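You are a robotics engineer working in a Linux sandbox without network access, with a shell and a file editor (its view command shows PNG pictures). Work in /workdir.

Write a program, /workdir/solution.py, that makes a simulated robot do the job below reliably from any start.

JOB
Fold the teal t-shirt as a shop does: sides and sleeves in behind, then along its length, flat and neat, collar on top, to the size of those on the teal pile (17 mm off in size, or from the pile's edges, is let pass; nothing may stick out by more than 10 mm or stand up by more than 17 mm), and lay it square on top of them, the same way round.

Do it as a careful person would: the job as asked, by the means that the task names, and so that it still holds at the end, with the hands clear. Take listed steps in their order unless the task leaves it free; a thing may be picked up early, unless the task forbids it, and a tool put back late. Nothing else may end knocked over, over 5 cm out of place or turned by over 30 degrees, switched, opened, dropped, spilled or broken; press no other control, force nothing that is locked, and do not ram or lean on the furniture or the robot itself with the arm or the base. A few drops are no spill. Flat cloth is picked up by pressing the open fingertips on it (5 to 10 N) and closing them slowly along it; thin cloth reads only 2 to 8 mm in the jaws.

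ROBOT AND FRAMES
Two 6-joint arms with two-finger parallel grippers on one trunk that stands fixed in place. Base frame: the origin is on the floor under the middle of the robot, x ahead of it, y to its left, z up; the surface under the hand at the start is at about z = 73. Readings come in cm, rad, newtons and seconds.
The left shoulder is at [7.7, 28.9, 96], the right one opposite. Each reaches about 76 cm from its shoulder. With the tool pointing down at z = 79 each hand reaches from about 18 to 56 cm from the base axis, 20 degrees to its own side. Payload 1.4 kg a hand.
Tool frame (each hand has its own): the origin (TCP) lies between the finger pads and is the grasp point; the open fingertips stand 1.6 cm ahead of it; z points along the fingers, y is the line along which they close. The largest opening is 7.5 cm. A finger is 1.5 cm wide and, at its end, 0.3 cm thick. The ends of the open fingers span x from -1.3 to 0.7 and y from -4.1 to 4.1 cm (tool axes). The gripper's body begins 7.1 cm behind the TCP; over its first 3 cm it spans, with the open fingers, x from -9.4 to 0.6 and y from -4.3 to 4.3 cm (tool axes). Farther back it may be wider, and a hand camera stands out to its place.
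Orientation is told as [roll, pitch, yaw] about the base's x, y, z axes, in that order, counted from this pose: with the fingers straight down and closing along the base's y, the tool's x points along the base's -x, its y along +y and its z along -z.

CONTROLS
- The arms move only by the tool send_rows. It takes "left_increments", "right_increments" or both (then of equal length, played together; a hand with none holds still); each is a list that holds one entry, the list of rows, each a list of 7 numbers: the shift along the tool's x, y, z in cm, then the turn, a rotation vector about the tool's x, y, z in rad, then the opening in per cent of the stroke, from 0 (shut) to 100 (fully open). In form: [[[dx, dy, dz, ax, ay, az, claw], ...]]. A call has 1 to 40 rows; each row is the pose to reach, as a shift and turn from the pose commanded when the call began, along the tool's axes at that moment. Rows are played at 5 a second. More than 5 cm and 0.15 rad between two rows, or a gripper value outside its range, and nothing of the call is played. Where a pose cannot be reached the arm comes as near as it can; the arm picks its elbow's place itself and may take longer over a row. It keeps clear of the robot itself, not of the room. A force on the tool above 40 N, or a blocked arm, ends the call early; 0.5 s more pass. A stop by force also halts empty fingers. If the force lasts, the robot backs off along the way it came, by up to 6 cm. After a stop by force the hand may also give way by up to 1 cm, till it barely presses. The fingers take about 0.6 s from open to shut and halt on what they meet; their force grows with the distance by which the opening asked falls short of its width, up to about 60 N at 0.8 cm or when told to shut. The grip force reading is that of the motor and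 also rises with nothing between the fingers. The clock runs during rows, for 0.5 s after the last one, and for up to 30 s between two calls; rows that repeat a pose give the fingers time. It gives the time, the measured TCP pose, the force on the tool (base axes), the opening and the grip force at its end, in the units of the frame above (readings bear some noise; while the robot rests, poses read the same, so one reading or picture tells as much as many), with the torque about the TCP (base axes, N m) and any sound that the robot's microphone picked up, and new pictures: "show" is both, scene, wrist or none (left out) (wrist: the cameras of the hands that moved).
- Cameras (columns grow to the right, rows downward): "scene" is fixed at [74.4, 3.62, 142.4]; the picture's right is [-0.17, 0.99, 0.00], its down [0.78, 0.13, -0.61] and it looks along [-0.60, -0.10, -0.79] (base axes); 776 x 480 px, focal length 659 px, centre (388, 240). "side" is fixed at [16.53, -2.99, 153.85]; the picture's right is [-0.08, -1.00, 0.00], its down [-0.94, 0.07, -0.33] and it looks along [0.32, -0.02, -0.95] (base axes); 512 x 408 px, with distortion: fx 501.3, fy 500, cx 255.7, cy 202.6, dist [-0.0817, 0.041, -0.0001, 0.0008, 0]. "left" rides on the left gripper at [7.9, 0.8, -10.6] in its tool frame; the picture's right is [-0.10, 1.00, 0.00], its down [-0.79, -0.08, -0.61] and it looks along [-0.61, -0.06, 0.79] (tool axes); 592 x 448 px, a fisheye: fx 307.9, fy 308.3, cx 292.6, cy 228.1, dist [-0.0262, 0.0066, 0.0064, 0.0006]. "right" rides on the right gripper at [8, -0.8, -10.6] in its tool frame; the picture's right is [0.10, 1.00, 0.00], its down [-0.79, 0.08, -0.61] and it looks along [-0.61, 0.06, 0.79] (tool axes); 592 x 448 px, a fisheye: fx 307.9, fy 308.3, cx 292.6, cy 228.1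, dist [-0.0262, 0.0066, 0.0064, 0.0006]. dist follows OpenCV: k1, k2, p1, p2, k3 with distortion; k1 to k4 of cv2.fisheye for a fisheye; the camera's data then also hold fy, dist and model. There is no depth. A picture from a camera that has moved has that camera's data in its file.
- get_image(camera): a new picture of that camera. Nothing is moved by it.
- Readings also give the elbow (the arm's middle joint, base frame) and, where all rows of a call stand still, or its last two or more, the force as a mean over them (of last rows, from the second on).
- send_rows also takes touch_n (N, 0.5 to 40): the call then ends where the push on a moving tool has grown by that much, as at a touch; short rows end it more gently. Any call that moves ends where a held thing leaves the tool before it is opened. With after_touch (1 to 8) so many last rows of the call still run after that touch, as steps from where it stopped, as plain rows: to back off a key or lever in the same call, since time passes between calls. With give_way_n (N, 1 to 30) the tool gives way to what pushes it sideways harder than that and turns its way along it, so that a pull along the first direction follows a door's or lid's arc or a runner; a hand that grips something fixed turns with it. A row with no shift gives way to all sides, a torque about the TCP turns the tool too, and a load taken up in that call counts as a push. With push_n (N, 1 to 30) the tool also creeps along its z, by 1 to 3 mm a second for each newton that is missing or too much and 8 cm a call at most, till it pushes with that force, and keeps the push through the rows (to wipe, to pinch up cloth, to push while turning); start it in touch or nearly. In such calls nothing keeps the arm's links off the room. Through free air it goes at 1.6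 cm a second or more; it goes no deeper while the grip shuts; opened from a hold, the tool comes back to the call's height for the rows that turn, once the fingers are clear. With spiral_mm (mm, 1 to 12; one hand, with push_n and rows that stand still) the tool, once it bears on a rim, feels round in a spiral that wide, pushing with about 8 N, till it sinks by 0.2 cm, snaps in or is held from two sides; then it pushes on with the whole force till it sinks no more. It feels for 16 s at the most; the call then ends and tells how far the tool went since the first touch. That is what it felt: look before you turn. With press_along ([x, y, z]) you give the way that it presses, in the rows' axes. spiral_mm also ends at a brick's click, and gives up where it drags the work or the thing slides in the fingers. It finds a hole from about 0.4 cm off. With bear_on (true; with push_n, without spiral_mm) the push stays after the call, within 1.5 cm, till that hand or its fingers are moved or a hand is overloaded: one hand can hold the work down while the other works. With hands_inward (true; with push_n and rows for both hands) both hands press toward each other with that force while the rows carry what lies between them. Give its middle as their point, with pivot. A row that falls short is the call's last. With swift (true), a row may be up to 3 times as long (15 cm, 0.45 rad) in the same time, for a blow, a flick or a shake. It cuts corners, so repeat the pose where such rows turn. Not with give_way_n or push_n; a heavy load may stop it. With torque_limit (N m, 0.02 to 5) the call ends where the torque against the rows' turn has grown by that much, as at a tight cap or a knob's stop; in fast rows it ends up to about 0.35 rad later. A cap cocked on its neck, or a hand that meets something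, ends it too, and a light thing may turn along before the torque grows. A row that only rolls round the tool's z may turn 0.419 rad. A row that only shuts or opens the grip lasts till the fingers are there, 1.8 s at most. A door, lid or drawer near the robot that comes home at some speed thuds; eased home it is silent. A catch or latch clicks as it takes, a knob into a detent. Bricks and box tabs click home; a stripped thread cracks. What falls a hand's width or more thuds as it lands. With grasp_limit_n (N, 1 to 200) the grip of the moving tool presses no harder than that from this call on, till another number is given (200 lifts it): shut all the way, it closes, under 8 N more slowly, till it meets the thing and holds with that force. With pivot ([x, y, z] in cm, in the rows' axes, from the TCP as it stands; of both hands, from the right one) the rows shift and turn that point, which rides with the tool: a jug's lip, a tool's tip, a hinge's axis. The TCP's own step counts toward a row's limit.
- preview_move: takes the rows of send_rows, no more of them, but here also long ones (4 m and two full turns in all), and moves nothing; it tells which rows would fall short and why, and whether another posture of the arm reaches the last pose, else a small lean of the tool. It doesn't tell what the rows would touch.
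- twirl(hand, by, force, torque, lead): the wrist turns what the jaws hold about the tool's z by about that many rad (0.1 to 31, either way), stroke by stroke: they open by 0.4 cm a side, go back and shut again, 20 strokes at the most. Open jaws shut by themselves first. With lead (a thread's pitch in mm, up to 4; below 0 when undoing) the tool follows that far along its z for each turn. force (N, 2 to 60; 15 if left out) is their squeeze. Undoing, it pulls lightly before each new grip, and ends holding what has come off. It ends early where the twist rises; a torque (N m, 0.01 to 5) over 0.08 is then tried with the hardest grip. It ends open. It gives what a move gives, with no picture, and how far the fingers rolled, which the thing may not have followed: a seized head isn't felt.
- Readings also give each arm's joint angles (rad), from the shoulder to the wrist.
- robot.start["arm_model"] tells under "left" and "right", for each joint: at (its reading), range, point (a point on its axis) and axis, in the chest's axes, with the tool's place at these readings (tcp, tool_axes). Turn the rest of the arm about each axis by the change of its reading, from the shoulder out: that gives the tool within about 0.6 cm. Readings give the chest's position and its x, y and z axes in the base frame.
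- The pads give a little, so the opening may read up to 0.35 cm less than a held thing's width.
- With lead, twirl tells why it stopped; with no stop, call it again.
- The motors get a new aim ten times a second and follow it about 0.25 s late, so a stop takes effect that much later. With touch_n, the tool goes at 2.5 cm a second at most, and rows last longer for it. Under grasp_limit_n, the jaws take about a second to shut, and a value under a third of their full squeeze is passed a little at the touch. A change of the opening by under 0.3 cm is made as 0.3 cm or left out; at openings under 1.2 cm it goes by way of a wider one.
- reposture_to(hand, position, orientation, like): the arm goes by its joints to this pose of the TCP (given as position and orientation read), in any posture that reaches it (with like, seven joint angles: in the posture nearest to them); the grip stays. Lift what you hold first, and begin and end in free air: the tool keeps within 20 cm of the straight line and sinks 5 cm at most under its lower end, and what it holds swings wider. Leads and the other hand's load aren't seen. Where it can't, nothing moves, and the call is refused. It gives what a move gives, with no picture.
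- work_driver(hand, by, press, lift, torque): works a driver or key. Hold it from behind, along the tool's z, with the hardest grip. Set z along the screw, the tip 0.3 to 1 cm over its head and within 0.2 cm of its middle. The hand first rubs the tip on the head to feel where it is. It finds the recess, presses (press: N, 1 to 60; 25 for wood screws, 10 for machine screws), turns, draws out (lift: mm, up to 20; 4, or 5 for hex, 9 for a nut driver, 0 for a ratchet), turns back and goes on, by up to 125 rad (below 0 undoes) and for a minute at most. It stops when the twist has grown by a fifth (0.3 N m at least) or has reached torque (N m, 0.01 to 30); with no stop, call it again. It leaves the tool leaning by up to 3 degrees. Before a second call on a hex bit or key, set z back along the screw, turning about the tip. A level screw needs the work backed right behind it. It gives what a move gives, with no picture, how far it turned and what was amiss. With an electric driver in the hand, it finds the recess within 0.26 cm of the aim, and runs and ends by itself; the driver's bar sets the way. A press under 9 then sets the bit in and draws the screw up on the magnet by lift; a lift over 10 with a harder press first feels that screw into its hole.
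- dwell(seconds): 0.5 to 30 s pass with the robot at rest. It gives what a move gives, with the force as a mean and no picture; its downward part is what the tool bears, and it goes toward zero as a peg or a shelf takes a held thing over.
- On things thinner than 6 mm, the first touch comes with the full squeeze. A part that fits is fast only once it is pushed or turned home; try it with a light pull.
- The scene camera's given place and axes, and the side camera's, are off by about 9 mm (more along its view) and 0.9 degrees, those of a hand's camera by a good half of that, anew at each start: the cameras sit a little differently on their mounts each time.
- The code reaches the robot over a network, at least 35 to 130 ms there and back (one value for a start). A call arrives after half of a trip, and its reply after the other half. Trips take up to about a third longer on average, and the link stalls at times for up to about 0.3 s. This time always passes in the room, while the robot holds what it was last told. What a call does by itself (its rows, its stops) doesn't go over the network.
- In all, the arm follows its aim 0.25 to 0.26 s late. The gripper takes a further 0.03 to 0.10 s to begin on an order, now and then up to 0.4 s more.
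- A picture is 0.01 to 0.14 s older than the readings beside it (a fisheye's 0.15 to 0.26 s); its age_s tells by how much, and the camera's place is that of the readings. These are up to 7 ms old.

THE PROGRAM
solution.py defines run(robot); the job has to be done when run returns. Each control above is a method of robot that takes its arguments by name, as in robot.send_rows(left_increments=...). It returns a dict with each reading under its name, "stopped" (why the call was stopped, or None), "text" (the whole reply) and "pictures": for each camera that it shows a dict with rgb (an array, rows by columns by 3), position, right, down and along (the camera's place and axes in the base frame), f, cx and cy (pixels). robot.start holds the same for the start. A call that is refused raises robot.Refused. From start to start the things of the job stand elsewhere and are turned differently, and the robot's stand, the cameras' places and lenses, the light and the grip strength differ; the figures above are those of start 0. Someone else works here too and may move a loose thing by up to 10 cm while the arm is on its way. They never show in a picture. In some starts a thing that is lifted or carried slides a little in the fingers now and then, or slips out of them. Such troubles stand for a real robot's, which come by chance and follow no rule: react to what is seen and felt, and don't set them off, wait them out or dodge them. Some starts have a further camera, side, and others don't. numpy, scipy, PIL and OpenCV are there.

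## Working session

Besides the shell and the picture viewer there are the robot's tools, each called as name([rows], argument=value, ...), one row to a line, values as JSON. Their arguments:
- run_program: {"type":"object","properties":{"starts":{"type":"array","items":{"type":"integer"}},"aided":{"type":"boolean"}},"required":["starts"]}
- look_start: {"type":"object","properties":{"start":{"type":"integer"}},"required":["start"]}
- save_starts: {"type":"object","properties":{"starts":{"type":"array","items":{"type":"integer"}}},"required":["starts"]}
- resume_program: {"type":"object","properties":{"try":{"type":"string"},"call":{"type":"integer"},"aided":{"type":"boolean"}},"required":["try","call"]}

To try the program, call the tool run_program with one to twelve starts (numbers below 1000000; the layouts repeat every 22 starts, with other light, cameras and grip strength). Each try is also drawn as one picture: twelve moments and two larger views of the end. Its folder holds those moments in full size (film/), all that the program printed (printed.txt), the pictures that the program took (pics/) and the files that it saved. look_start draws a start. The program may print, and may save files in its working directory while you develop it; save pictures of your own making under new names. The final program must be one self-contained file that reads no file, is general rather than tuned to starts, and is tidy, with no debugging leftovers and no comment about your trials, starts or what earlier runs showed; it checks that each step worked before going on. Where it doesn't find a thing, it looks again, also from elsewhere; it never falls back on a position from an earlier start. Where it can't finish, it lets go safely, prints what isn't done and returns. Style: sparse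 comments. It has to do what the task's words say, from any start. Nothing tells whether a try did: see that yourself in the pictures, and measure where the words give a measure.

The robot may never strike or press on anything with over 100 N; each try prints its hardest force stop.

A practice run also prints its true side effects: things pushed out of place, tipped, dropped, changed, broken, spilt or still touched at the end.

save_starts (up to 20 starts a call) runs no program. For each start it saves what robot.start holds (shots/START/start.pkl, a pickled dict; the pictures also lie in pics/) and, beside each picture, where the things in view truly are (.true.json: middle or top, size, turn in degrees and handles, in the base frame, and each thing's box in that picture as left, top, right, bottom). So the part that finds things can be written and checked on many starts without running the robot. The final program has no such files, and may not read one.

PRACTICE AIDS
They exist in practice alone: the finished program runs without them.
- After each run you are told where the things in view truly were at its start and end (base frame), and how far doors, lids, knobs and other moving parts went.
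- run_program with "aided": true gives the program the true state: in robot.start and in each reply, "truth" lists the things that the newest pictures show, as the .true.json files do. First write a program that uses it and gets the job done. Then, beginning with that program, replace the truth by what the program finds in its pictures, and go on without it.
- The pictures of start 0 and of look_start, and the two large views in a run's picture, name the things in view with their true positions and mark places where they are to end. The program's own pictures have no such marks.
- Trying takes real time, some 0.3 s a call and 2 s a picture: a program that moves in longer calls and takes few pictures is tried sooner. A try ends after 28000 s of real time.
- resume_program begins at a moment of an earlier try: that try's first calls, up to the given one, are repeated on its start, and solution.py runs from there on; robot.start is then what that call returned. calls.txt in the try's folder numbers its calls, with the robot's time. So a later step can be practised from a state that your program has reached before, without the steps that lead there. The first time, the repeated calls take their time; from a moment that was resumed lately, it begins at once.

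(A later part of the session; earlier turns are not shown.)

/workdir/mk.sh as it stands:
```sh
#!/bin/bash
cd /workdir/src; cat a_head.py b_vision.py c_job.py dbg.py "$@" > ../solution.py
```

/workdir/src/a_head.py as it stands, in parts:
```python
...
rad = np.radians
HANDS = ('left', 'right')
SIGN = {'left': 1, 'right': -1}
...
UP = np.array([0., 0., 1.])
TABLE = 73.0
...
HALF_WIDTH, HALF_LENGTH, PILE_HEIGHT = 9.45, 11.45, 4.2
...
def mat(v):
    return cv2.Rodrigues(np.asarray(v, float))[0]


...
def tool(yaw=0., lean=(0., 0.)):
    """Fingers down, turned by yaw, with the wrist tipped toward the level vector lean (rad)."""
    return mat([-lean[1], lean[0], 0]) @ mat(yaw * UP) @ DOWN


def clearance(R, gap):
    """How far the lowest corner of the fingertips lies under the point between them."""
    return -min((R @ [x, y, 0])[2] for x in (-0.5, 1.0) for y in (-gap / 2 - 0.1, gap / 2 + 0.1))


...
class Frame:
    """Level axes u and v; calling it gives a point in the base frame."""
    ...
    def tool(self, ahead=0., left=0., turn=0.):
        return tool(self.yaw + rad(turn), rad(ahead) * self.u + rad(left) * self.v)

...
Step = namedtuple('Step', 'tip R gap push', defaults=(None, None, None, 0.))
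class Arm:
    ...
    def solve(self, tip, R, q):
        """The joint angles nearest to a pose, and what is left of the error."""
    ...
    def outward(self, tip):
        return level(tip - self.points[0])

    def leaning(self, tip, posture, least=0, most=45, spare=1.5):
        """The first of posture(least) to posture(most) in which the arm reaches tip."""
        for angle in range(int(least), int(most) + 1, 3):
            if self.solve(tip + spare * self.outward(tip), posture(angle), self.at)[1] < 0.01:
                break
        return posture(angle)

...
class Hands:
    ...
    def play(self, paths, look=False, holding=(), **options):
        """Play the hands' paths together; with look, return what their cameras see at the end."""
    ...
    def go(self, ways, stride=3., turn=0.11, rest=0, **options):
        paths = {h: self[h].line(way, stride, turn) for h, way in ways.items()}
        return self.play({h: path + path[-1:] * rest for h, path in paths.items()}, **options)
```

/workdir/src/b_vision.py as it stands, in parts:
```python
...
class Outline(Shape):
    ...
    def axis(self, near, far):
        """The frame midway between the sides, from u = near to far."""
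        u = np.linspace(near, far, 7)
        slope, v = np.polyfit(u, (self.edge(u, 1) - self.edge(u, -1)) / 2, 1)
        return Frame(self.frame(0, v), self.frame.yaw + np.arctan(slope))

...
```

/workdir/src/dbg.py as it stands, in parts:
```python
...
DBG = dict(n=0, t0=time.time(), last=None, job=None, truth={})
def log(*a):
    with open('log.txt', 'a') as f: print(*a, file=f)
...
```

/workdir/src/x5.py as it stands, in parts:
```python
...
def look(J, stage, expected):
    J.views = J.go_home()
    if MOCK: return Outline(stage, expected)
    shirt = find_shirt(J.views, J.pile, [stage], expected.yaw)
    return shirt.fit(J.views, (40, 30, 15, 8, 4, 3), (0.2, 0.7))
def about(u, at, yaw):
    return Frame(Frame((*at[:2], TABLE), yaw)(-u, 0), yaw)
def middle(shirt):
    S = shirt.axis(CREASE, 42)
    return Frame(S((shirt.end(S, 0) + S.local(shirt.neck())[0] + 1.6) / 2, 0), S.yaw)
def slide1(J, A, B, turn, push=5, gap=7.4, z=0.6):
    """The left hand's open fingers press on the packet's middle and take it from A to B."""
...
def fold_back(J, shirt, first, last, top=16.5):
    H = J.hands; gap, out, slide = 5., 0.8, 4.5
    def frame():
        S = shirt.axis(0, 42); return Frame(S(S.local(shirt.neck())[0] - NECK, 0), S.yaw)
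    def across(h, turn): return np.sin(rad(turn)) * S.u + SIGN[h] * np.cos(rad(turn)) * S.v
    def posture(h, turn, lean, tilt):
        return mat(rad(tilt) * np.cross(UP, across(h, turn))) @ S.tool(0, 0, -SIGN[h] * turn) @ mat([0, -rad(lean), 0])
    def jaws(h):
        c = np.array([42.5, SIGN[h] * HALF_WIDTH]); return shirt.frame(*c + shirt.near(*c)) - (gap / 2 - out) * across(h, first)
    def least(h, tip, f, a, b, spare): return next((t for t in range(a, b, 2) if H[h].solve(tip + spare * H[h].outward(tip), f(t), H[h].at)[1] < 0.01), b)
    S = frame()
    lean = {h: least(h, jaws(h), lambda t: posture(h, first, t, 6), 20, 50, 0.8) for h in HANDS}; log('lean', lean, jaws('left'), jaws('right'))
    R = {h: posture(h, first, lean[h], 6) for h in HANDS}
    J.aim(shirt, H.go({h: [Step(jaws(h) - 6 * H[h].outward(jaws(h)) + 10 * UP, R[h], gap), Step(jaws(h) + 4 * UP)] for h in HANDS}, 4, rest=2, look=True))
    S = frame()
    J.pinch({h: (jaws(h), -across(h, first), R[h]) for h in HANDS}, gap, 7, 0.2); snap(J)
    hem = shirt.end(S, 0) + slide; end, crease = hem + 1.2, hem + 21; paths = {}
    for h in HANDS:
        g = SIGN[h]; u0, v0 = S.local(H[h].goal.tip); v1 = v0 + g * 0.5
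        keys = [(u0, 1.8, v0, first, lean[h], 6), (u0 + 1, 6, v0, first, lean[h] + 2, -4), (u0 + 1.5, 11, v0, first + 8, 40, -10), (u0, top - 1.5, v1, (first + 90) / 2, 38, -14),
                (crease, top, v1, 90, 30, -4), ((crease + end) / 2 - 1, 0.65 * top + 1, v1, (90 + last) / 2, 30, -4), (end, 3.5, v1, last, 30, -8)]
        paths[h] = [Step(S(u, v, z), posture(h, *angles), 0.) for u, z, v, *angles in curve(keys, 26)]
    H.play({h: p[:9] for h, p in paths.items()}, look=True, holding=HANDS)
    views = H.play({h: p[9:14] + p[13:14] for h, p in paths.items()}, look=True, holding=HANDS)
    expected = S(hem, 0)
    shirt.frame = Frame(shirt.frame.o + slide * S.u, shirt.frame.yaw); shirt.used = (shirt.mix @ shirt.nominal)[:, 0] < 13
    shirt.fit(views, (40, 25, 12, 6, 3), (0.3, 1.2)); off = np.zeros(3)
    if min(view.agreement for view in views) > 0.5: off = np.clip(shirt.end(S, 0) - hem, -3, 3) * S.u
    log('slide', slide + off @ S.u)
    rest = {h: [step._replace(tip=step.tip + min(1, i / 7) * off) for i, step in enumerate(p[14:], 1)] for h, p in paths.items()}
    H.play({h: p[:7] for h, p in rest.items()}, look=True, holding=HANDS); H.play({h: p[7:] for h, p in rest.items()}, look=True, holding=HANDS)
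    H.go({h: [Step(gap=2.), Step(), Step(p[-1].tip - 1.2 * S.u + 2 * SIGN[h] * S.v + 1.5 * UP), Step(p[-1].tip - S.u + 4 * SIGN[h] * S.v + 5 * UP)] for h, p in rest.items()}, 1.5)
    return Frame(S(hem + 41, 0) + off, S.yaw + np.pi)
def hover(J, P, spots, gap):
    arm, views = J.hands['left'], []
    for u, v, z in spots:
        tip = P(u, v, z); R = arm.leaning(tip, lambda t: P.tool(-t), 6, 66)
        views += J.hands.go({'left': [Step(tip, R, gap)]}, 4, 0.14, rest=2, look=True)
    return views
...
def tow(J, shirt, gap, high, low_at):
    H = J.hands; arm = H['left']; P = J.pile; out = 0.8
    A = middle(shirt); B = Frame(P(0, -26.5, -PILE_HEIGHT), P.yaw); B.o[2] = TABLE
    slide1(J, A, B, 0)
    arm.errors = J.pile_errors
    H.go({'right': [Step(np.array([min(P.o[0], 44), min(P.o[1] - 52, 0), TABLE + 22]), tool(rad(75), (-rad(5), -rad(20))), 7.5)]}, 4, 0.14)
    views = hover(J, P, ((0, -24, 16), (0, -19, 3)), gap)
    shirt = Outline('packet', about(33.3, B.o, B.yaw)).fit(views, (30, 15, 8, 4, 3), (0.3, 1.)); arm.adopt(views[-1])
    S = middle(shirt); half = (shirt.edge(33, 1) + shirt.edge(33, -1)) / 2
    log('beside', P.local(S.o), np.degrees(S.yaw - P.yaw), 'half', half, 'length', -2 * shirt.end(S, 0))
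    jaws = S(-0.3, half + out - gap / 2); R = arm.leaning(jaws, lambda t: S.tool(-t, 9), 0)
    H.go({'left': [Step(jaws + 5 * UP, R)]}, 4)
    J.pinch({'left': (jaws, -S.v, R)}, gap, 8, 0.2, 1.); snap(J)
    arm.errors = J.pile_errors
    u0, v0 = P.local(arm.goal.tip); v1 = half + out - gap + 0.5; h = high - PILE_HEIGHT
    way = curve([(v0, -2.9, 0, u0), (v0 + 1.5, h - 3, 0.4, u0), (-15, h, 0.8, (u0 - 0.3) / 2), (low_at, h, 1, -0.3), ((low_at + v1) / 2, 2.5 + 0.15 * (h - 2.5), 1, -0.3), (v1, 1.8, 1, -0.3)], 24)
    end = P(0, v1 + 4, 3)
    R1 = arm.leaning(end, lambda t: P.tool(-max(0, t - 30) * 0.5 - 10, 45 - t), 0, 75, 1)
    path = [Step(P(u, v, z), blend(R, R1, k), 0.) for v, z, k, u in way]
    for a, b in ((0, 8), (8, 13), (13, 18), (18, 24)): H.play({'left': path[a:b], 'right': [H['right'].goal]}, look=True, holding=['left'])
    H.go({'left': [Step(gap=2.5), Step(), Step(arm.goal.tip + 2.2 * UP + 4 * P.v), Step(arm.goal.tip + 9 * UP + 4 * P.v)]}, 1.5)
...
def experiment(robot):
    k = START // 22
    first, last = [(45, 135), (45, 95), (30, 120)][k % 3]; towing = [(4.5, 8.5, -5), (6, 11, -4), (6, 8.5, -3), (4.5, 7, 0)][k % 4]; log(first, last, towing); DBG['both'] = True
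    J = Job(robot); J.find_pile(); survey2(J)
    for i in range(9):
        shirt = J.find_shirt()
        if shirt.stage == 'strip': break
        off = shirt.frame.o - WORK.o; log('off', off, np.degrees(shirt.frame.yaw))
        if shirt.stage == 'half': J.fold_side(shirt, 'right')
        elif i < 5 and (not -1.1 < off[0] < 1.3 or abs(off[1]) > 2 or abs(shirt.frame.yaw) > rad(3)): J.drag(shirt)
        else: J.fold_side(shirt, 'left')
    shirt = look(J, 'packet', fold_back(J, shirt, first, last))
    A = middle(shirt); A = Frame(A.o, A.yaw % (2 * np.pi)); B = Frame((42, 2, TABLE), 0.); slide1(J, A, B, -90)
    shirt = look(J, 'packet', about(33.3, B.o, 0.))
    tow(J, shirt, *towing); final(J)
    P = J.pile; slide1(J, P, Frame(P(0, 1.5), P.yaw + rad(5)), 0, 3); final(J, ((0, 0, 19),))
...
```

```bash
cd /workdir; python3 - <<'E'
s=open('src/x5.py').read()
s=s.replace("H = J.hands; gap, out, slide = 5., 0.8, 4.5","H = J.hands; gap, out, slide = 4.6, 0.8, 7.")
s=s.replace("""    def posture(h, turn, lean, tilt):
        return mat(rad(tilt) * np.cross(UP, across(h, turn))) @""","""    def posture(h, turn, lean, tilt, back=0):
        return mat(-rad(back) * S.v) @ mat(rad(tilt) * np.cross(UP, across(h, turn))) @""")
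s=s.replace("lambda t: posture(h, first, t, 6), 20, 50, 0.8)","lambda t: posture(h, first, t, 5), 20, 42, 0.8)").replace("posture(h, first, lean[h], 6) for h in HANDS}\n    J.aim","posture(h, first, lean[h], 5) for h in HANDS}\n    J.aim")
a=s.index("        keys = ["); b=s.index("        paths[h] = [Step(S(u, v, z)")
s=s[:a]+"""        keys = [(u0, 1.8, v0, first, lean[h], 5, 0), (u0 + 2, 6, v0, first + 15, lean[h], 0, 15), (u0 + 4, 11, v1, 80, 35, 0, 32), (u0 + 1.5, top - 1, v1, 90, 32, 0, 34),
                (crease, top, v1, 90, 30, 0, 6), ((crease + end) / 2 - 1, 0.65 * top + 1, v1, (90 + last) / 2, 30, 0, 3), (end, 3.5, v1, last, 30, 0, 4 + (last - 90) / 5)]
"""+s[b:]
s=s.replace("def hover(","""def draw_near(J, shirt, two):
    S = shirt.axis(0, 42); d = S(42.5, 0)[0] - 64.3; u = 28.3 + d - S.o[0]; log('near', d, u)
    if not two: slide1(J, Frame(S(u, 0), S.yaw), Frame(S(u - d - 0.6, 0), S.yaw), 0, 4, z=0.3)
    else:
        R = {h: S.tool(0, SIGN[h] * 30, -SIGN[h] * 90) for h in HANDS}; z = clearance(R['left'], 0.6) + 0.3
        J.hands.go({h: [Step(S(u, SIGN[h] * 9, 10), R[h], 0.6), Step(S(u, SIGN[h] * 6, z + 2.5))] for h in HANDS}, 4)
        J.hands.play({h: [Step(S(u, SIGN[h] * 6, z + dz), R[h], 0.6) for dz in (1.7, 1, 0.4, 0)] + [Step(S(u - k * (d + 0.6), SIGN[h] * 6, z), R[h], 0.6, 3) for k in np.linspace(0, 1, 7)] for h in HANDS})
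    return Frame(S(-d, 0), S.yaw)
def hover(""")
s=s.replace("""    A = middle(shirt); B = Frame(P(0, -26.5, -PILE_HEIGHT), P.yaw); B.o[2] = TABLE
    slide1(J, A, B, 0)
""","""    A = middle(shirt); B = Frame(P(0, -26.5, -PILE_HEIGHT), P.yaw); B.o[2] = TABLE
    if abs(A.yaw) < 1: slide1(J, A, B, 0)
    else: slide1(J, Frame(A.o, A.yaw % (2 * np.pi) - 2 * np.pi), B, 55)
""")
s=s.replace("""    R1 = arm.leaning(end, lambda t: P.tool(-max(0, t - 30) * 0.5 - 10, 45 - t), 0, 75, 1)
""","""    options = [P.tool(ahead, left) for left in range(42, -31, -4) for ahead in (-10, -20, 0, 10, 20)]
    R1 = next(R for R in options if (end + R @ arm.lens)[0] > 21 and arm.solve(end + arm.outward(end), R, arm.at)[1] < 0.01); log('R1', R1[:, 2])
""")
a=s.index("    shirt = look(J, 'packet', fold_back"); b=s.index("    tow(J, shirt, *towing)")
s=s[:a]+"""    shirt = look(J, 'strip', draw_near(J, shirt, k % 2))
    shirt = look(J, 'packet', fold_back(J, shirt, first, last))
    if k // 2 % 2:
        A = middle(shirt); A = Frame(A.o, A.yaw % (2 * np.pi)); B = Frame((42, 2, TABLE), 0.); slide1(J, A, B, -120)
        shirt = look(J, 'packet', about(33.3, B.o, 0.))
"""+s[b:]
s=s.replace("[(45, 135), (45, 95), (30, 120)][k % 3]; towing = [(4.5, 8.5, -5), (6, 11, -4), (6, 8.5, -3), (4.5, 7, 0)][k % 4]","[(45, 130), (45, 90), (58, 110)][k % 3]; towing = [(4.5, 8.5, -5), (6, 11, -4), (6, 8.5, -3), (4.5, 7, 0)][k // 3 % 4]")
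open('src/x5.py','w').write(s)
E
./mk.sh x5.py; python3 dev/mock2.py q 0 25 48 77 100 129 149 175 184 207 235 247 | grep -v -E "^off|^slide|^beside|pinch t=[1-4]|fold_side"
```

```text
== 0 #63 snap t=145.6
45 130 (4.5, 8.5, -5)
near 5.307857201952416 6.49673489882802
#28 fold_back t=70.2 gap 4.6 at 11/14 stand 22.7 lean {'left': 34, 'right': 34} [63.34  9.07 73.  ] [63.14 -7.71 73.  ]
#31 pinch t=76.2 gap 1.1 at 3/4 stand 33.8
#32 snap t=77.2 gap 0.9 at 0/2 stand 34.2
#33 fold_back t=79.6 gap 1.2 at 0/9 stand 32.6 swift
#36 fold_back t=85.0 gap 0.9 at 4/5 stand 4.1
#37 fold_back t=87.2 gap 1.1 at 0/8 stand 3.1
R1 [ 0.16 -0.57 -0.81]
== 25 #62 snap t=148.0
45 90 (4.5, 8.5, -5)
near 5.948447589288705 6.488910866900309
#27 fold_back t=72.2 gap 4.9 at 11/14 stand 22.5 swift lean {'left': 36, 'right': 34} [63.43  8.53 73.  ] [63.05 -8.25 73.  ]
#30 pinch t=78.2 gap 1.4 at 3/4 stand 33.6
#31 snap t=79.2 gap 1.2 at 0/2 stand 34.1
R1 [ 0.09 -0.66 -0.74]
== 48 #70 snap t=168.8
58 110 (4.5, 8.5, -5)
near 5.771911647137443 6.475601290388187
#31 fold_back t=80.8 gap 8.4 at 13/16 stand 22.1 lean {'left': 42, 'right': 38} [63.33  8.6  73.  ] [62.74 -8.7  73.  ]
R1 [ 0.4  -0.12 -0.91]
== 77 #66 snap t=159.2
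45 130 (6, 11, -4)
near 5.438473278070788 6.491095854661481
#27 fold_back t=71.6 gap 4.9 at 11/14 stand 22.3 swift lean {'left': 36, 'right': 34} [63.41  8.68 73.  ] [63.07 -8.1  73.  ]
#30 pinch t=77.6 gap 1.4 at 3/4 stand 33.6
#31 snap t=78.6 gap 1.3 at 0/2 stand 34.1
#35 fold_back t=86.4 gap 1.0 at 4/5 stand 3.9
#36 fold_back t=88.6 gap 1.1 at 0/8 stand 3.0
R1 [ 0.43 -0.33 -0.84]
== 100 #63 snap t=148.0
45 90 (6, 11, -4)
near 5.429808689633106 6.499369451324917
#28 fold_back t=71.0 gap 4.9 at 11/14 stand 22.4 lean {'left': 36, 'right': 34} [63.19  7.85 73.  ] [63.29 -8.93 73.  ]
#31 pinch t=77.0 gap 1.4 at 3/4 stand 33.6
#32 snap t=78.0 gap 1.2 at 0/2 stand 34.2
R1 [ 0.51 -0.52 -0.69]
#59 slide1 t=141.4 gap 38.7 at 0/7 stand 16.6 lean 10
== 129 #63 snap t=149.8
58 110 (6, 11, -4)
near 6.128866841841955 6.49454006680892
#27 fold_back t=72.2 gap 8.1 at 13/16 stand 22.3 swift lean {'left': 38, 'right': 40} [62.89  9.2  73.  ] [63.17 -8.11 73.  ]
R1 [ 0.11 -0.51 -0.85]
#54 tow t=134.6 gap 31.3 at 0/12 stand 6.7 lean 6
== 149 #67 snap t=160.0
45 130 (6, 8.5, -3)
near 5.583742442609434 6.498914185483468
#28 fold_back t=71.6 gap 4.9 at 11/14 stand 22.4 lean {'left': 36, 'right': 34} [63.18  7.77 73.  ] [63.3  -9.01 73.  ]
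#31 pinch t=77.6 gap 1.4 at 3/4 stand 33.5
#32 snap t=78.6 gap 1.2 at 0/2 stand 34.2
#36 fold_back t=86.4 gap 0.9 at 4/5 stand 4.1
#37 fold_back t=88.6 gap 1.0 at 0/8 stand 3.1
R1 [ 0.31 -0.15 -0.94]
== 175 #66 snap t=157.4
45 90 (6, 8.5, -3)
near 5.515953140928886 6.497659789964736
#27 fold_back t=71.4 gap 4.6 at 11/14 stand 22.7 swift lean {'left': 34, 'right': 34} [63.33  8.89 73.  ] [63.15 -7.89 73.  ]
#30 pinch t=77.4 gap 1.1 at 3/4 stand 33.8
#31 snap t=78.4 gap 0.9 at 0/2 stand 34.3
#32 fold_back t=80.8 gap 1.2 at 0/9 stand 32.6 swift
R1 [ 0.26 -0.28 -0.92]
== 184 #63 snap t=147.8
58 110 (6, 8.5, -3)
near 5.733797982161633 6.499998603595852
#28 fold_back t=71.6 gap 8.1 at 13/16 stand 22.2 lean {'left': 38, 'right': 40} [63.03  9.24 73.  ] [63.03 -8.07 73.  ]
R1 [ 0.24 -0.64 -0.73]
== 207 #62 snap t=148.4
45 130 (4.5, 7, 0)
near 5.799329751101411 6.499981076818809
#27 fold_back t=72.2 gap 4.9 at 11/14 stand 22.4 swift lean {'left': 36, 'right': 34} [63.25  7.77 73.  ] [63.23 -9.01 73.  ]
#30 pinch t=78.2 gap 1.4 at 3/4 stand 33.7
#31 snap t=79.2 gap 1.2 at 0/2 stand 34.3
#35 fold_back t=87.0 gap 0.9 at 4/5 stand 4.2
#36 fold_back t=89.2 gap 1.0 at 0/8 stand 3.2
R1 [ 0.04 -0.5  -0.87]
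== 235 #67 snap t=156.2
45 90 (4.5, 7, 0)
near 6.451334257474102 6.4995587584785355
#28 fold_back t=71.0 gap 4.9 at 11/14 stand 22.4 lean {'left': 34, 'right': 36} [63.2   8.44 73.  ] [63.28 -8.34 73.  ]
#31 pinch t=77.0 gap 1.4 at 3/4 stand 33.8
#32 snap t=78.0 gap 1.2 at 0/2 stand 34.4
R1 [ 0.41 -0.55 -0.73]
== 247 #66 snap t=158.4
58 110 (4.5, 7, 0)
near 5.436295885639751 6.499713152972284
#27 fold_back t=72.2 gap 8.1 at 13/16 stand 22.2 swift lean {'left': 40, 'right': 38} [63.06  7.96 73.  ] [63.   -9.35 73.  ]
R1 [ 0.28 -0.2  -0.94]
```

```bash
cd /workdir; python3 - <<'E'
s=open('src/x5.py').read()
s=s.replace("(end, 3.5, v1, last, 30, 0,","(end, 3.5, v1, last, 30 + (last - 90) / 10, 0,")
s=s.replace("; DBG['both'] = True\n","\n")
s=s.replace("    H.play({h: p[:7] for h, p in rest.items()}, look=True, holding=HANDS); H.play({h: p[7:] for h, p in rest.items()}, look=True, holding=HANDS)","    DBG['both'] = True; H.play({h: p[:7] for h, p in rest.items()}, look=True, holding=HANDS); H.play({h: p[7:] for h, p in rest.items()}, look=True, holding=HANDS); DBG['both'] = False")
open('src/x5.py','w').write(s)
E
./mk.sh x5.py; python3 dev/mock2.py q 0 207 | grep -v -E "^off|^slide|^beside|pinch t=[1-4]|fold_side"
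```

```text
== 0 #63 snap t=145.6
45 130 (4.5, 8.5, -5)
near 5.307857201952416 6.49673489882802
#28 fold_back t=70.2 gap 4.6 at 11/14 stand 22.7 lean {'left': 34, 'right': 34} [63.34  9.07 73.  ] [63.14 -7.71 73.  ]
#31 pinch t=76.2 gap 1.1 at 3/4 stand 33.8
#32 snap t=77.2 gap 0.9 at 0/2 stand 34.2
#33 fold_back t=79.6 gap 1.2 at 0/9 stand 32.6 swift
R1 [ 0.16 -0.57 -0.81]
== 207 #62 snap t=148.4
45 130 (4.5, 7, 0)
near 5.799329751101411 6.499981076818809
#27 fold_back t=72.2 gap 4.9 at 11/14 stand 22.4 swift lean {'left': 36, 'right': 34} [63.25  7.77 73.  ] [63.23 -9.01 73.  ]
#30 pinch t=78.2 gap 1.4 at 3/4 stand 33.7
#31 snap t=79.2 gap 1.2 at 0/2 stand 34.3
R1 [ 0.04 -0.5  -0.87]
```

run_program(starts=[0,25,48,77,100,129,149,175,184,207,235,247], aided=true)

```text
start 0: the program ran to its end; ended at 170 s after 63 calls; force stops 0; side effects: none; picture: runs/024_start0/film.png
truly, at the start (base frame, cm): teal t-shirt middle [48.6, -5.9, 73.2], its own corners (two of the hem, then the upper outer ends) [[23.1, -18.7, 73.2], [28.3, 14.2, 73.2], [63.9, 17.2, 73.3], [56.0, -32.6, 73.3]], the middle of its top edge [68.6, -9.1, 73.2], 100% lying open; folded teal t-shirt middle [43.7, 36.8, 76.1], turned -108.0 degrees; folded teal t-shirt middle [44.3, 35.9, 74.0], turned -111.0 degrees
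truly, at the end (base frame, cm): teal t-shirt middle [43.8, 35.2, 78.4], its own corners (two of the hem, then the upper outer ends) [[55.5, 39.9, 78.3], [54.3, 29.5, 77.5], [44.5, 38.5, 78.9], [40.2, 39.5, 78.5]], the middle of its top edge [54.2, 34.2, 77.9], 27% lying open; folded teal t-shirt middle [43.7, 36.8, 76.1], turned -108.0 degrees; folded teal t-shirt middle [44.3, 35.9, 74.0], turned -111.0 degrees

start 25: the program ran to its end; ended at 92 s after 27 calls; force stops 0; side effects: none; picture: runs/024_start25/film.png
truly, at the start (base frame, cm): teal t-shirt middle [46.7, -8.5, 73.2], its own corners (two of the hem, then the upper outer ends) [[31.1, -32.4, 73.2], [19.0, -1.4, 73.2], [48.2, 19.2, 73.3], [66.5, -27.8, 73.3]], the middle of its top edge [65.6, -1.1, 73.2], 100% lying open; folded teal t-shirt middle [32.0, 32.0, 76.1], turned -82.0 degrees; folded teal t-shirt middle [33.3, 31.8, 74.0], turned -85.0 degrees
truly, at the end (base frame, cm): teal t-shirt middle [45.1, -0.2, 73.7], its own corners (two of the hem, then the upper outer ends) [[22.5, -0.4, 74.1], [23.8, 5.5, 74.5], [56.0, -5.2, 74.7], [55.2, 2.6, 76.1]], the middle of its top edge [64.9, -3.4, 73.2], 54% lying open; folded teal t-shirt middle [33.3, 31.8, 74.0], turned -85.0 degrees; folded teal t-shirt middle [32.0, 32.0, 76.1], turned -82.0 degrees
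error

start 48: the program ran to its end; ended at 8 s after 4 calls; force stops 0; side effects: none; picture: runs/024_start48/film.png
truly, at the start (base frame, cm): teal t-shirt middle [43.4, 9.3, 73.2], its own corners (two of the hem, then the upper outer ends) [[17.3, -2.2, 73.2], [24.2, 30.3, 73.2], [59.8, 31.6, 73.3], [49.4, -17.8, 73.3]], the middle of its top edge [63.2, 5.1, 73.2], 100% lying open; folded teal t-shirt middle [40.1, 60.3, 76.1], turned -72.0 degrees; folded teal t-shirt middle [41.4, 60.3, 74.0], turned -75.0 degrees
truly, at the end (base frame, cm): teal t-shirt middle [43.4, 9.3, 73.2], its own corners (two of the hem, then the upper outer ends) [[17.3, -2.2, 73.2], [24.2, 30.3, 73.2], [59.8, 31.6, 73.3], [49.4, -17.8, 73.3]], the middle of its top edge [63.2, 5.1, 73.2], 100% lying open; folded teal t-shirt middle [40.1, 60.3, 76.1], turned -72.0 degrees; folded teal t-shirt middle [41.4, 60.3, 74.0], turned -75.0 degrees
error

start 77: the program ran to its end; ended at 10 s after 5 calls; force stops 0; side effects: none; picture: runs/024_start77/film.png
truly, at the start (base frame, cm): teal t-shirt middle [51.4, -2.6, 73.2], its own corners (two of the hem, then the upper outer ends) [[30.0, -21.4, 73.2], [26.8, 11.7, 73.2], [60.4, 23.6, 73.3], [65.3, -26.7, 73.3]], the middle of its top edge [71.6, -0.7, 73.2], 100% lying open
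truly, at the end (base frame, cm): teal t-shirt middle [51.4, -2.6, 73.2], its own corners (two of the hem, then the upper outer ends) [[30.0, -21.4, 73.2], [26.8, 11.7, 73.2], [60.4, 23.6, 73.3], [65.3, -26.7, 73.3]], the middle of its top edge [71.6, -0.7, 73.2], 100% lying open; folded teal t-shirt middle [53.2, 46.5, 76.1], turned -75.0 degrees; folded teal t-shirt middle [54.5, 46.7, 74.0], turned -78.0 degrees
error

start 100: the program ran to its end; ended at 8 s after 4 calls; force stops 0; side effects: none; picture: runs/024_start100/film.png
truly, at the start (base frame, cm): teal t-shirt middle [53.3, 9.3, 73.2], its own corners (two of the hem, then the upper outer ends) [[29.0, -5.6, 73.2], [31.5, 27.6, 73.2], [66.7, 33.6, 73.3], [62.9, -16.8, 73.3]], the middle of its top edge [73.5, 7.7, 73.2], 100% lying open; folded teal t-shirt middle [50.8, 46.6, 76.1], turned -71.0 degrees; folded teal t-shirt middle [52.1, 46.5, 74.0], turned -73.0 degrees
truly, at the end (base frame, cm): teal t-shirt middle [53.3, 9.3, 73.2], its own corners (two of the hem, then the upper outer ends) [[29.0, -5.6, 73.2], [31.5, 27.6, 73.2], [66.7, 33.6, 73.3], [62.9, -16.8, 73.3]], the middle of its top edge [73.5, 7.7, 73.2], 100% lying open; folded teal t-shirt middle [50.8, 46.6, 76.1], turned -71.0 degrees; folded teal t-shirt middle [52.1, 46.5, 74.0], turned -73.0 degrees
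error

start 129: the program ran to its end; ended at 96 s after 28 calls; force stops 0; side effects: none; picture: runs/024_start129/film.png
truly, at the start (base frame, cm): teal t-shirt middle [43.3, -3.4, 73.2], its own corners (two of the hem, then the upper outer ends) [[17.4, -15.3, 73.2], [23.7, 17.3, 73.2], [59.4, 19.2, 73.3], [49.8, -30.4, 73.3]], the middle of its top edge [63.2, -7.3, 73.2], 100% lying open; folded teal t-shirt middle [34.0, 49.2, 76.1], turned -59.0 degrees; folded teal t-shirt middle [35.2, 48.7, 74.0], turned -62.0 degrees
truly, at the end (base frame, cm): teal t-shirt middle [44.9, 0.1, 73.7], its own corners (two of the hem, then the upper outer ends) [[23.0, -3.8, 74.9], [22.4, 6.7, 74.2], [54.6, -0.7, 75.0], [56.2, 4.7, 75.0]], the middle of its top edge [64.7, 1.7, 73.2], 51% lying open
error

start 149: the program ran to its end; ended at 8 s after 4 calls; force stops 0; side effects: none; picture: runs/024_start149/film.png
truly, at the start (base frame, cm): teal t-shirt middle [46.2, 11.1, 73.2], its own corners (two of the hem, then the upper outer ends) [[26.1, -9.1, 73.2], [20.6, 23.7, 73.2], [53.4, 37.9, 73.3], [61.7, -11.9, 73.3]], the middle of its top edge [66.2, 14.4, 73.2], 100% lying open; folded teal t-shirt middle [41.5, 55.5, 76.1], turned -111.0 degrees; folded teal t-shirt middle [42.1, 54.8, 74.0], turned -114.0 degrees
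truly, at the end (base frame, cm): teal t-shirt middle [46.2, 11.1, 73.2], its own corners (two of the hem, then the upper outer ends) [[26.1, -9.1, 73.2], [20.6, 23.7, 73.2], [53.4, 37.9, 73.3], [61.7, -11.9, 73.3]], the middle of its top edge [66.2, 14.4, 73.2], 100% lying open; folded teal t-shirt middle [41.5, 55.5, 76.1], turned -111.0 degrees; folded teal t-shirt middle [42.1, 54.8, 74.0], turned -114.0 degrees
error

start 175: the program ran to its end; ended at 8 s after 4 calls; force stops 0; side effects: none; picture: runs/024_start175/film.png
truly, at the start (base frame, cm): teal t-shirt middle [51.2, -4.0, 73.2], its own corners (two of the hem, then the upper outer ends) [[29.2, -22.1, 73.2], [27.0, 11.2, 73.2], [61.0, 22.0, 73.3], [64.3, -28.4, 73.3]], the middle of its top edge [71.4, -2.7, 73.2], 100% lying open; folded teal t-shirt middle [45.2, 46.9, 76.1], turned -111.0 degrees; folded teal t-shirt middle [45.8, 46.2, 74.0], turned -113.0 degrees
truly, at the end (base frame, cm): teal t-shirt middle [51.2, -4.0, 73.2], its own corners (two of the hem, then the upper outer ends) [[29.2, -22.1, 73.2], [27.0, 11.2, 73.2], [61.0, 22.0, 73.3], [64.3, -28.4, 73.3]], the middle of its top edge [71.4, -2.7, 73.2], 100% lying open; folded teal t-shirt middle [45.2, 46.9, 76.1], turned -111.0 degrees; folded teal t-shirt middle [45.8, 46.2, 74.0], turned -113.0 degrees
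error

start 184: the program ran to its end; ended at 101 s after 32 calls; force stops 0; side effects: none; picture: runs/024_start184/film.png
truly, at the start (base frame, cm): teal t-shirt middle [47.6, -15.5, 73.2], its own corners (two of the hem, then the upper outer ends) [[24.6, -32.3, 73.2], [24.3, 1.0, 73.2], [58.9, 9.8, 73.3], [59.3, -40.6, 73.3]], the middle of its top edge [67.9, -15.4, 73.2], 100% lying open; folded teal t-shirt middle [38.9, 30.3, 76.1], turned -83.0 degrees; folded teal t-shirt middle [40.2, 30.1, 74.0], turned -85.0 degrees
truly, at the end (base frame, cm): teal t-shirt middle [45.9, 0.0, 73.8], its own corners (two of the hem, then the upper outer ends) [[23.6, -4.2, 74.8], [23.6, 1.0, 74.6], [55.7, -0.4, 75.2], [57.7, 4.2, 74.9]], the middle of its top edge [65.9, 0.7, 73.2], 51% lying open; folded teal t-shirt middle [40.2, 30.1, 74.0], turned -85.0 degrees; folded teal t-shirt middle [38.9, 30.3, 76.1], turned -83.0 degrees
error

start 207: the program ran to its end; ended at 119 s after 34 calls; force stops 0; side effects: child tee is still touched; picture: runs/024_start207/film.png
truly, at the start (base frame, cm): teal t-shirt middle [47.3, 10.7, 73.2], its own corners (two of the hem, then the upper outer ends) [[24.4, -6.3, 73.2], [23.9, 27.0, 73.2], [58.4, 36.1, 73.3], [59.2, -14.3, 73.3]], the middle of its top edge [67.6, 11.0, 73.2], 100% lying open; folded teal t-shirt middle [30.8, 44.9, 76.1], turned -85.0 degrees; folded teal t-shirt middle [32.2, 44.5, 74.0], turned -88.0 degrees
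truly, at the end (base frame, cm): teal t-shirt middle [45.6, 0.6, 73.8], its own corners (two of the hem, then the upper outer ends) [[23.0, -2.1, 74.5], [22.8, 4.6, 75.5], [54.6, 0.6, 74.7], [56.7, 4.7, 75.8]], the middle of its top edge [65.5, 1.0, 73.2], 50% lying open; folded teal t-shirt middle [32.2, 44.5, 74.0], turned -88.0 degrees
error

start 235: the program ran to its end; ended at 13 s after 6 calls; force stops 0; side effects: none; picture: runs/024_start235/film.png
truly, at the start (base frame, cm): teal t-shirt middle [43.4, -6.4, 73.2], its own corners (two of the hem, then the upper outer ends) [[19.3, -21.6, 73.2], [21.3, 11.6, 73.2], [56.5, 18.0, 73.3], [53.3, -32.3, 73.3]], the middle of its top edge [63.7, -7.7, 73.2], 100% lying open
truly, at the end (base frame, cm): teal t-shirt middle [43.4, -6.4, 73.2], its own corners (two of the hem, then the upper outer ends) [[19.3, -21.6, 73.2], [21.3, 11.6, 73.2], [56.5, 18.0, 73.3], [53.3, -32.3, 73.3]], the middle of its top edge [63.7, -7.7, 73.2], 100% lying open; folded teal t-shirt middle [49.0, 42.5, 76.1], turned -81.0 degrees; folded teal t-shirt middle [50.4, 42.5, 74.0], turned -84.0 degrees
error

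start 247: the program ran to its end; ended at 7 s after 4 calls; force stops 0; side effects: none; picture: runs/024_start247/film.png
truly, at the start (base frame, cm): teal t-shirt middle [51.7, 5.4, 73.2], its own corners (two of the hem, then the upper outer ends) [[29.1, -11.9, 73.2], [28.1, 21.4, 73.2], [62.4, 31.0, 73.3], [63.9, -19.5, 73.3]], the middle of its top edge [72.0, 6.0, 73.2], 100% lying open; folded teal t-shirt middle [46.9, 44.9, 76.1], turned -119.0 degrees; folded teal t-shirt middle [47.2, 44.2, 74.0], turned -122.0 degrees
truly, at the end (base frame, cm): teal t-shirt middle [51.7, 5.4, 73.2], its own corners (two of the hem, then the upper outer ends) [[29.1, -11.9, 73.2], [28.1, 21.4, 73.2], [62.4, 31.0, 73.3], [63.9, -19.5, 73.3]], the middle of its top edge [72.0, 6.0, 73.2], 100% lying open; folded teal t-shirt middle [46.9, 44.9, 76.1], turned -119.0 degrees; folded teal t-shirt middle [47.2, 44.2, 74.0], turned -122.0 degrees
error
```

```bash
cd /workdir; for r in 25 48 77 100 129 149 175 184 207 235 247; do echo "== $r"; grep -v "^    " runs/024_start$r/log.txt | grep -v "^  File" | tail -4 | cut -c1-250; done; tail -25 runs/024_start48/log.txt | cut -c1-200
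```

```text
== 25
  FIT aim strip [21.99  3.19 73.  ] -9.3 cpu 0.07
Traceback (most recent call last):
<run_path>.Setback: the shirt is not where it was

== 48
#4 hover t=7.6 real=13  
Traceback (most recent call last):
TypeError: 'NoneType' object is not callable

== 77
#5 hover t=9.5 real=18  
Traceback (most recent call last):
TypeError: 'NoneType' object is not callable

== 100
#4 hover t=7.6 real=14  
Traceback (most recent call last):
TypeError: 'NoneType' object is not callable

== 129
  FIT aim strip [21.64 -1.51 73.  ] 4.9 cpu 0.05
Traceback (most recent call last):
<run_path>.Setback: the shirt is not where it was

== 149
#4 hover t=7.9 real=14  
Traceback (most recent call last):
TypeError: 'NoneType' object is not callable

== 175
#4 hover t=7.8 real=14  
Traceback (most recent call last):
TypeError: 'NoneType' object is not callable

== 184
  FIT aim strip [23.07 -0.53 73.  ] 1.0 cpu 0.05
Traceback (most recent call last):
<run_path>.Setback: the shirt is not where it was

== 207
#34 pinch t=118.6 real=692  
Traceback (most recent call last):
<run_path>.Setback: the cloth is not in the fingers

== 235
#6 hover t=12.9 real=21  
Traceback (most recent call last):
TypeError: 'NoneType' object is not callable

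== 247
#4 hover t=7.4 real=15  
Traceback (most recent call last):
TypeError: 'NoneType' object is not callable

    l [34.6  61.16 81.14] err [-0.17 -0.45 -1.06] [-1.   0.8 -0. ] F [6.7, 8.6, -0.5] w 7.5 g 0.0
    T [[17.3, -2.2, 73.2], [24.2, 30.3, 73.2], [59.8, 31.6, 73.3], [49.4, -17.8, 73.3]] [63.2, 5.1, 73.2] top 73.8
Traceback (most recent call last):
  File "solution.py", line 955, in run
    try: globals().get('experiment', _run0)(robot)
         ~~~~~~~~~~~~~~~~~~~~~~~~~~~~~~~~~~^^^^^^^
  File "solution.py", line 1065, in experiment
    J = Job(robot); J.find_pile(); survey2(J)
                                   ~~~~~~~^^^
  File "solution.py", line 1034, in survey2
    dots = Print(find_print(views[0], PILE_HEIGHT)).fit(views, (12, 8, 4, 2), (0.3, 2.))
  File "solution.py", line 922, in _fit
    t0 = time.process_time(); _fit0(self, views, *a); F = self.frame
                              ~~~~~^^^^^^^^^^^^^^^^^
  File "solution.py", line 395, in fit
    matches = [self.match(view, reach) for view in views]
               ~~~~~~~~~~^^^^^^^^^^^^^
  File "solution.py", line 520, in match
    for i, dot in enumerate(self.points(view)):
                            ~~~~~~~~~~~^^^^^^
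  File "solution.py", line 511, in points
    return self.frame(*self.corners.T, -DOT_DEPTHS)
           ~~~~~~~~~~^^^^^^^^^^^^^^^^^^^^^^^^^^^^^^
TypeError: 'NoneType' object is not callable
```

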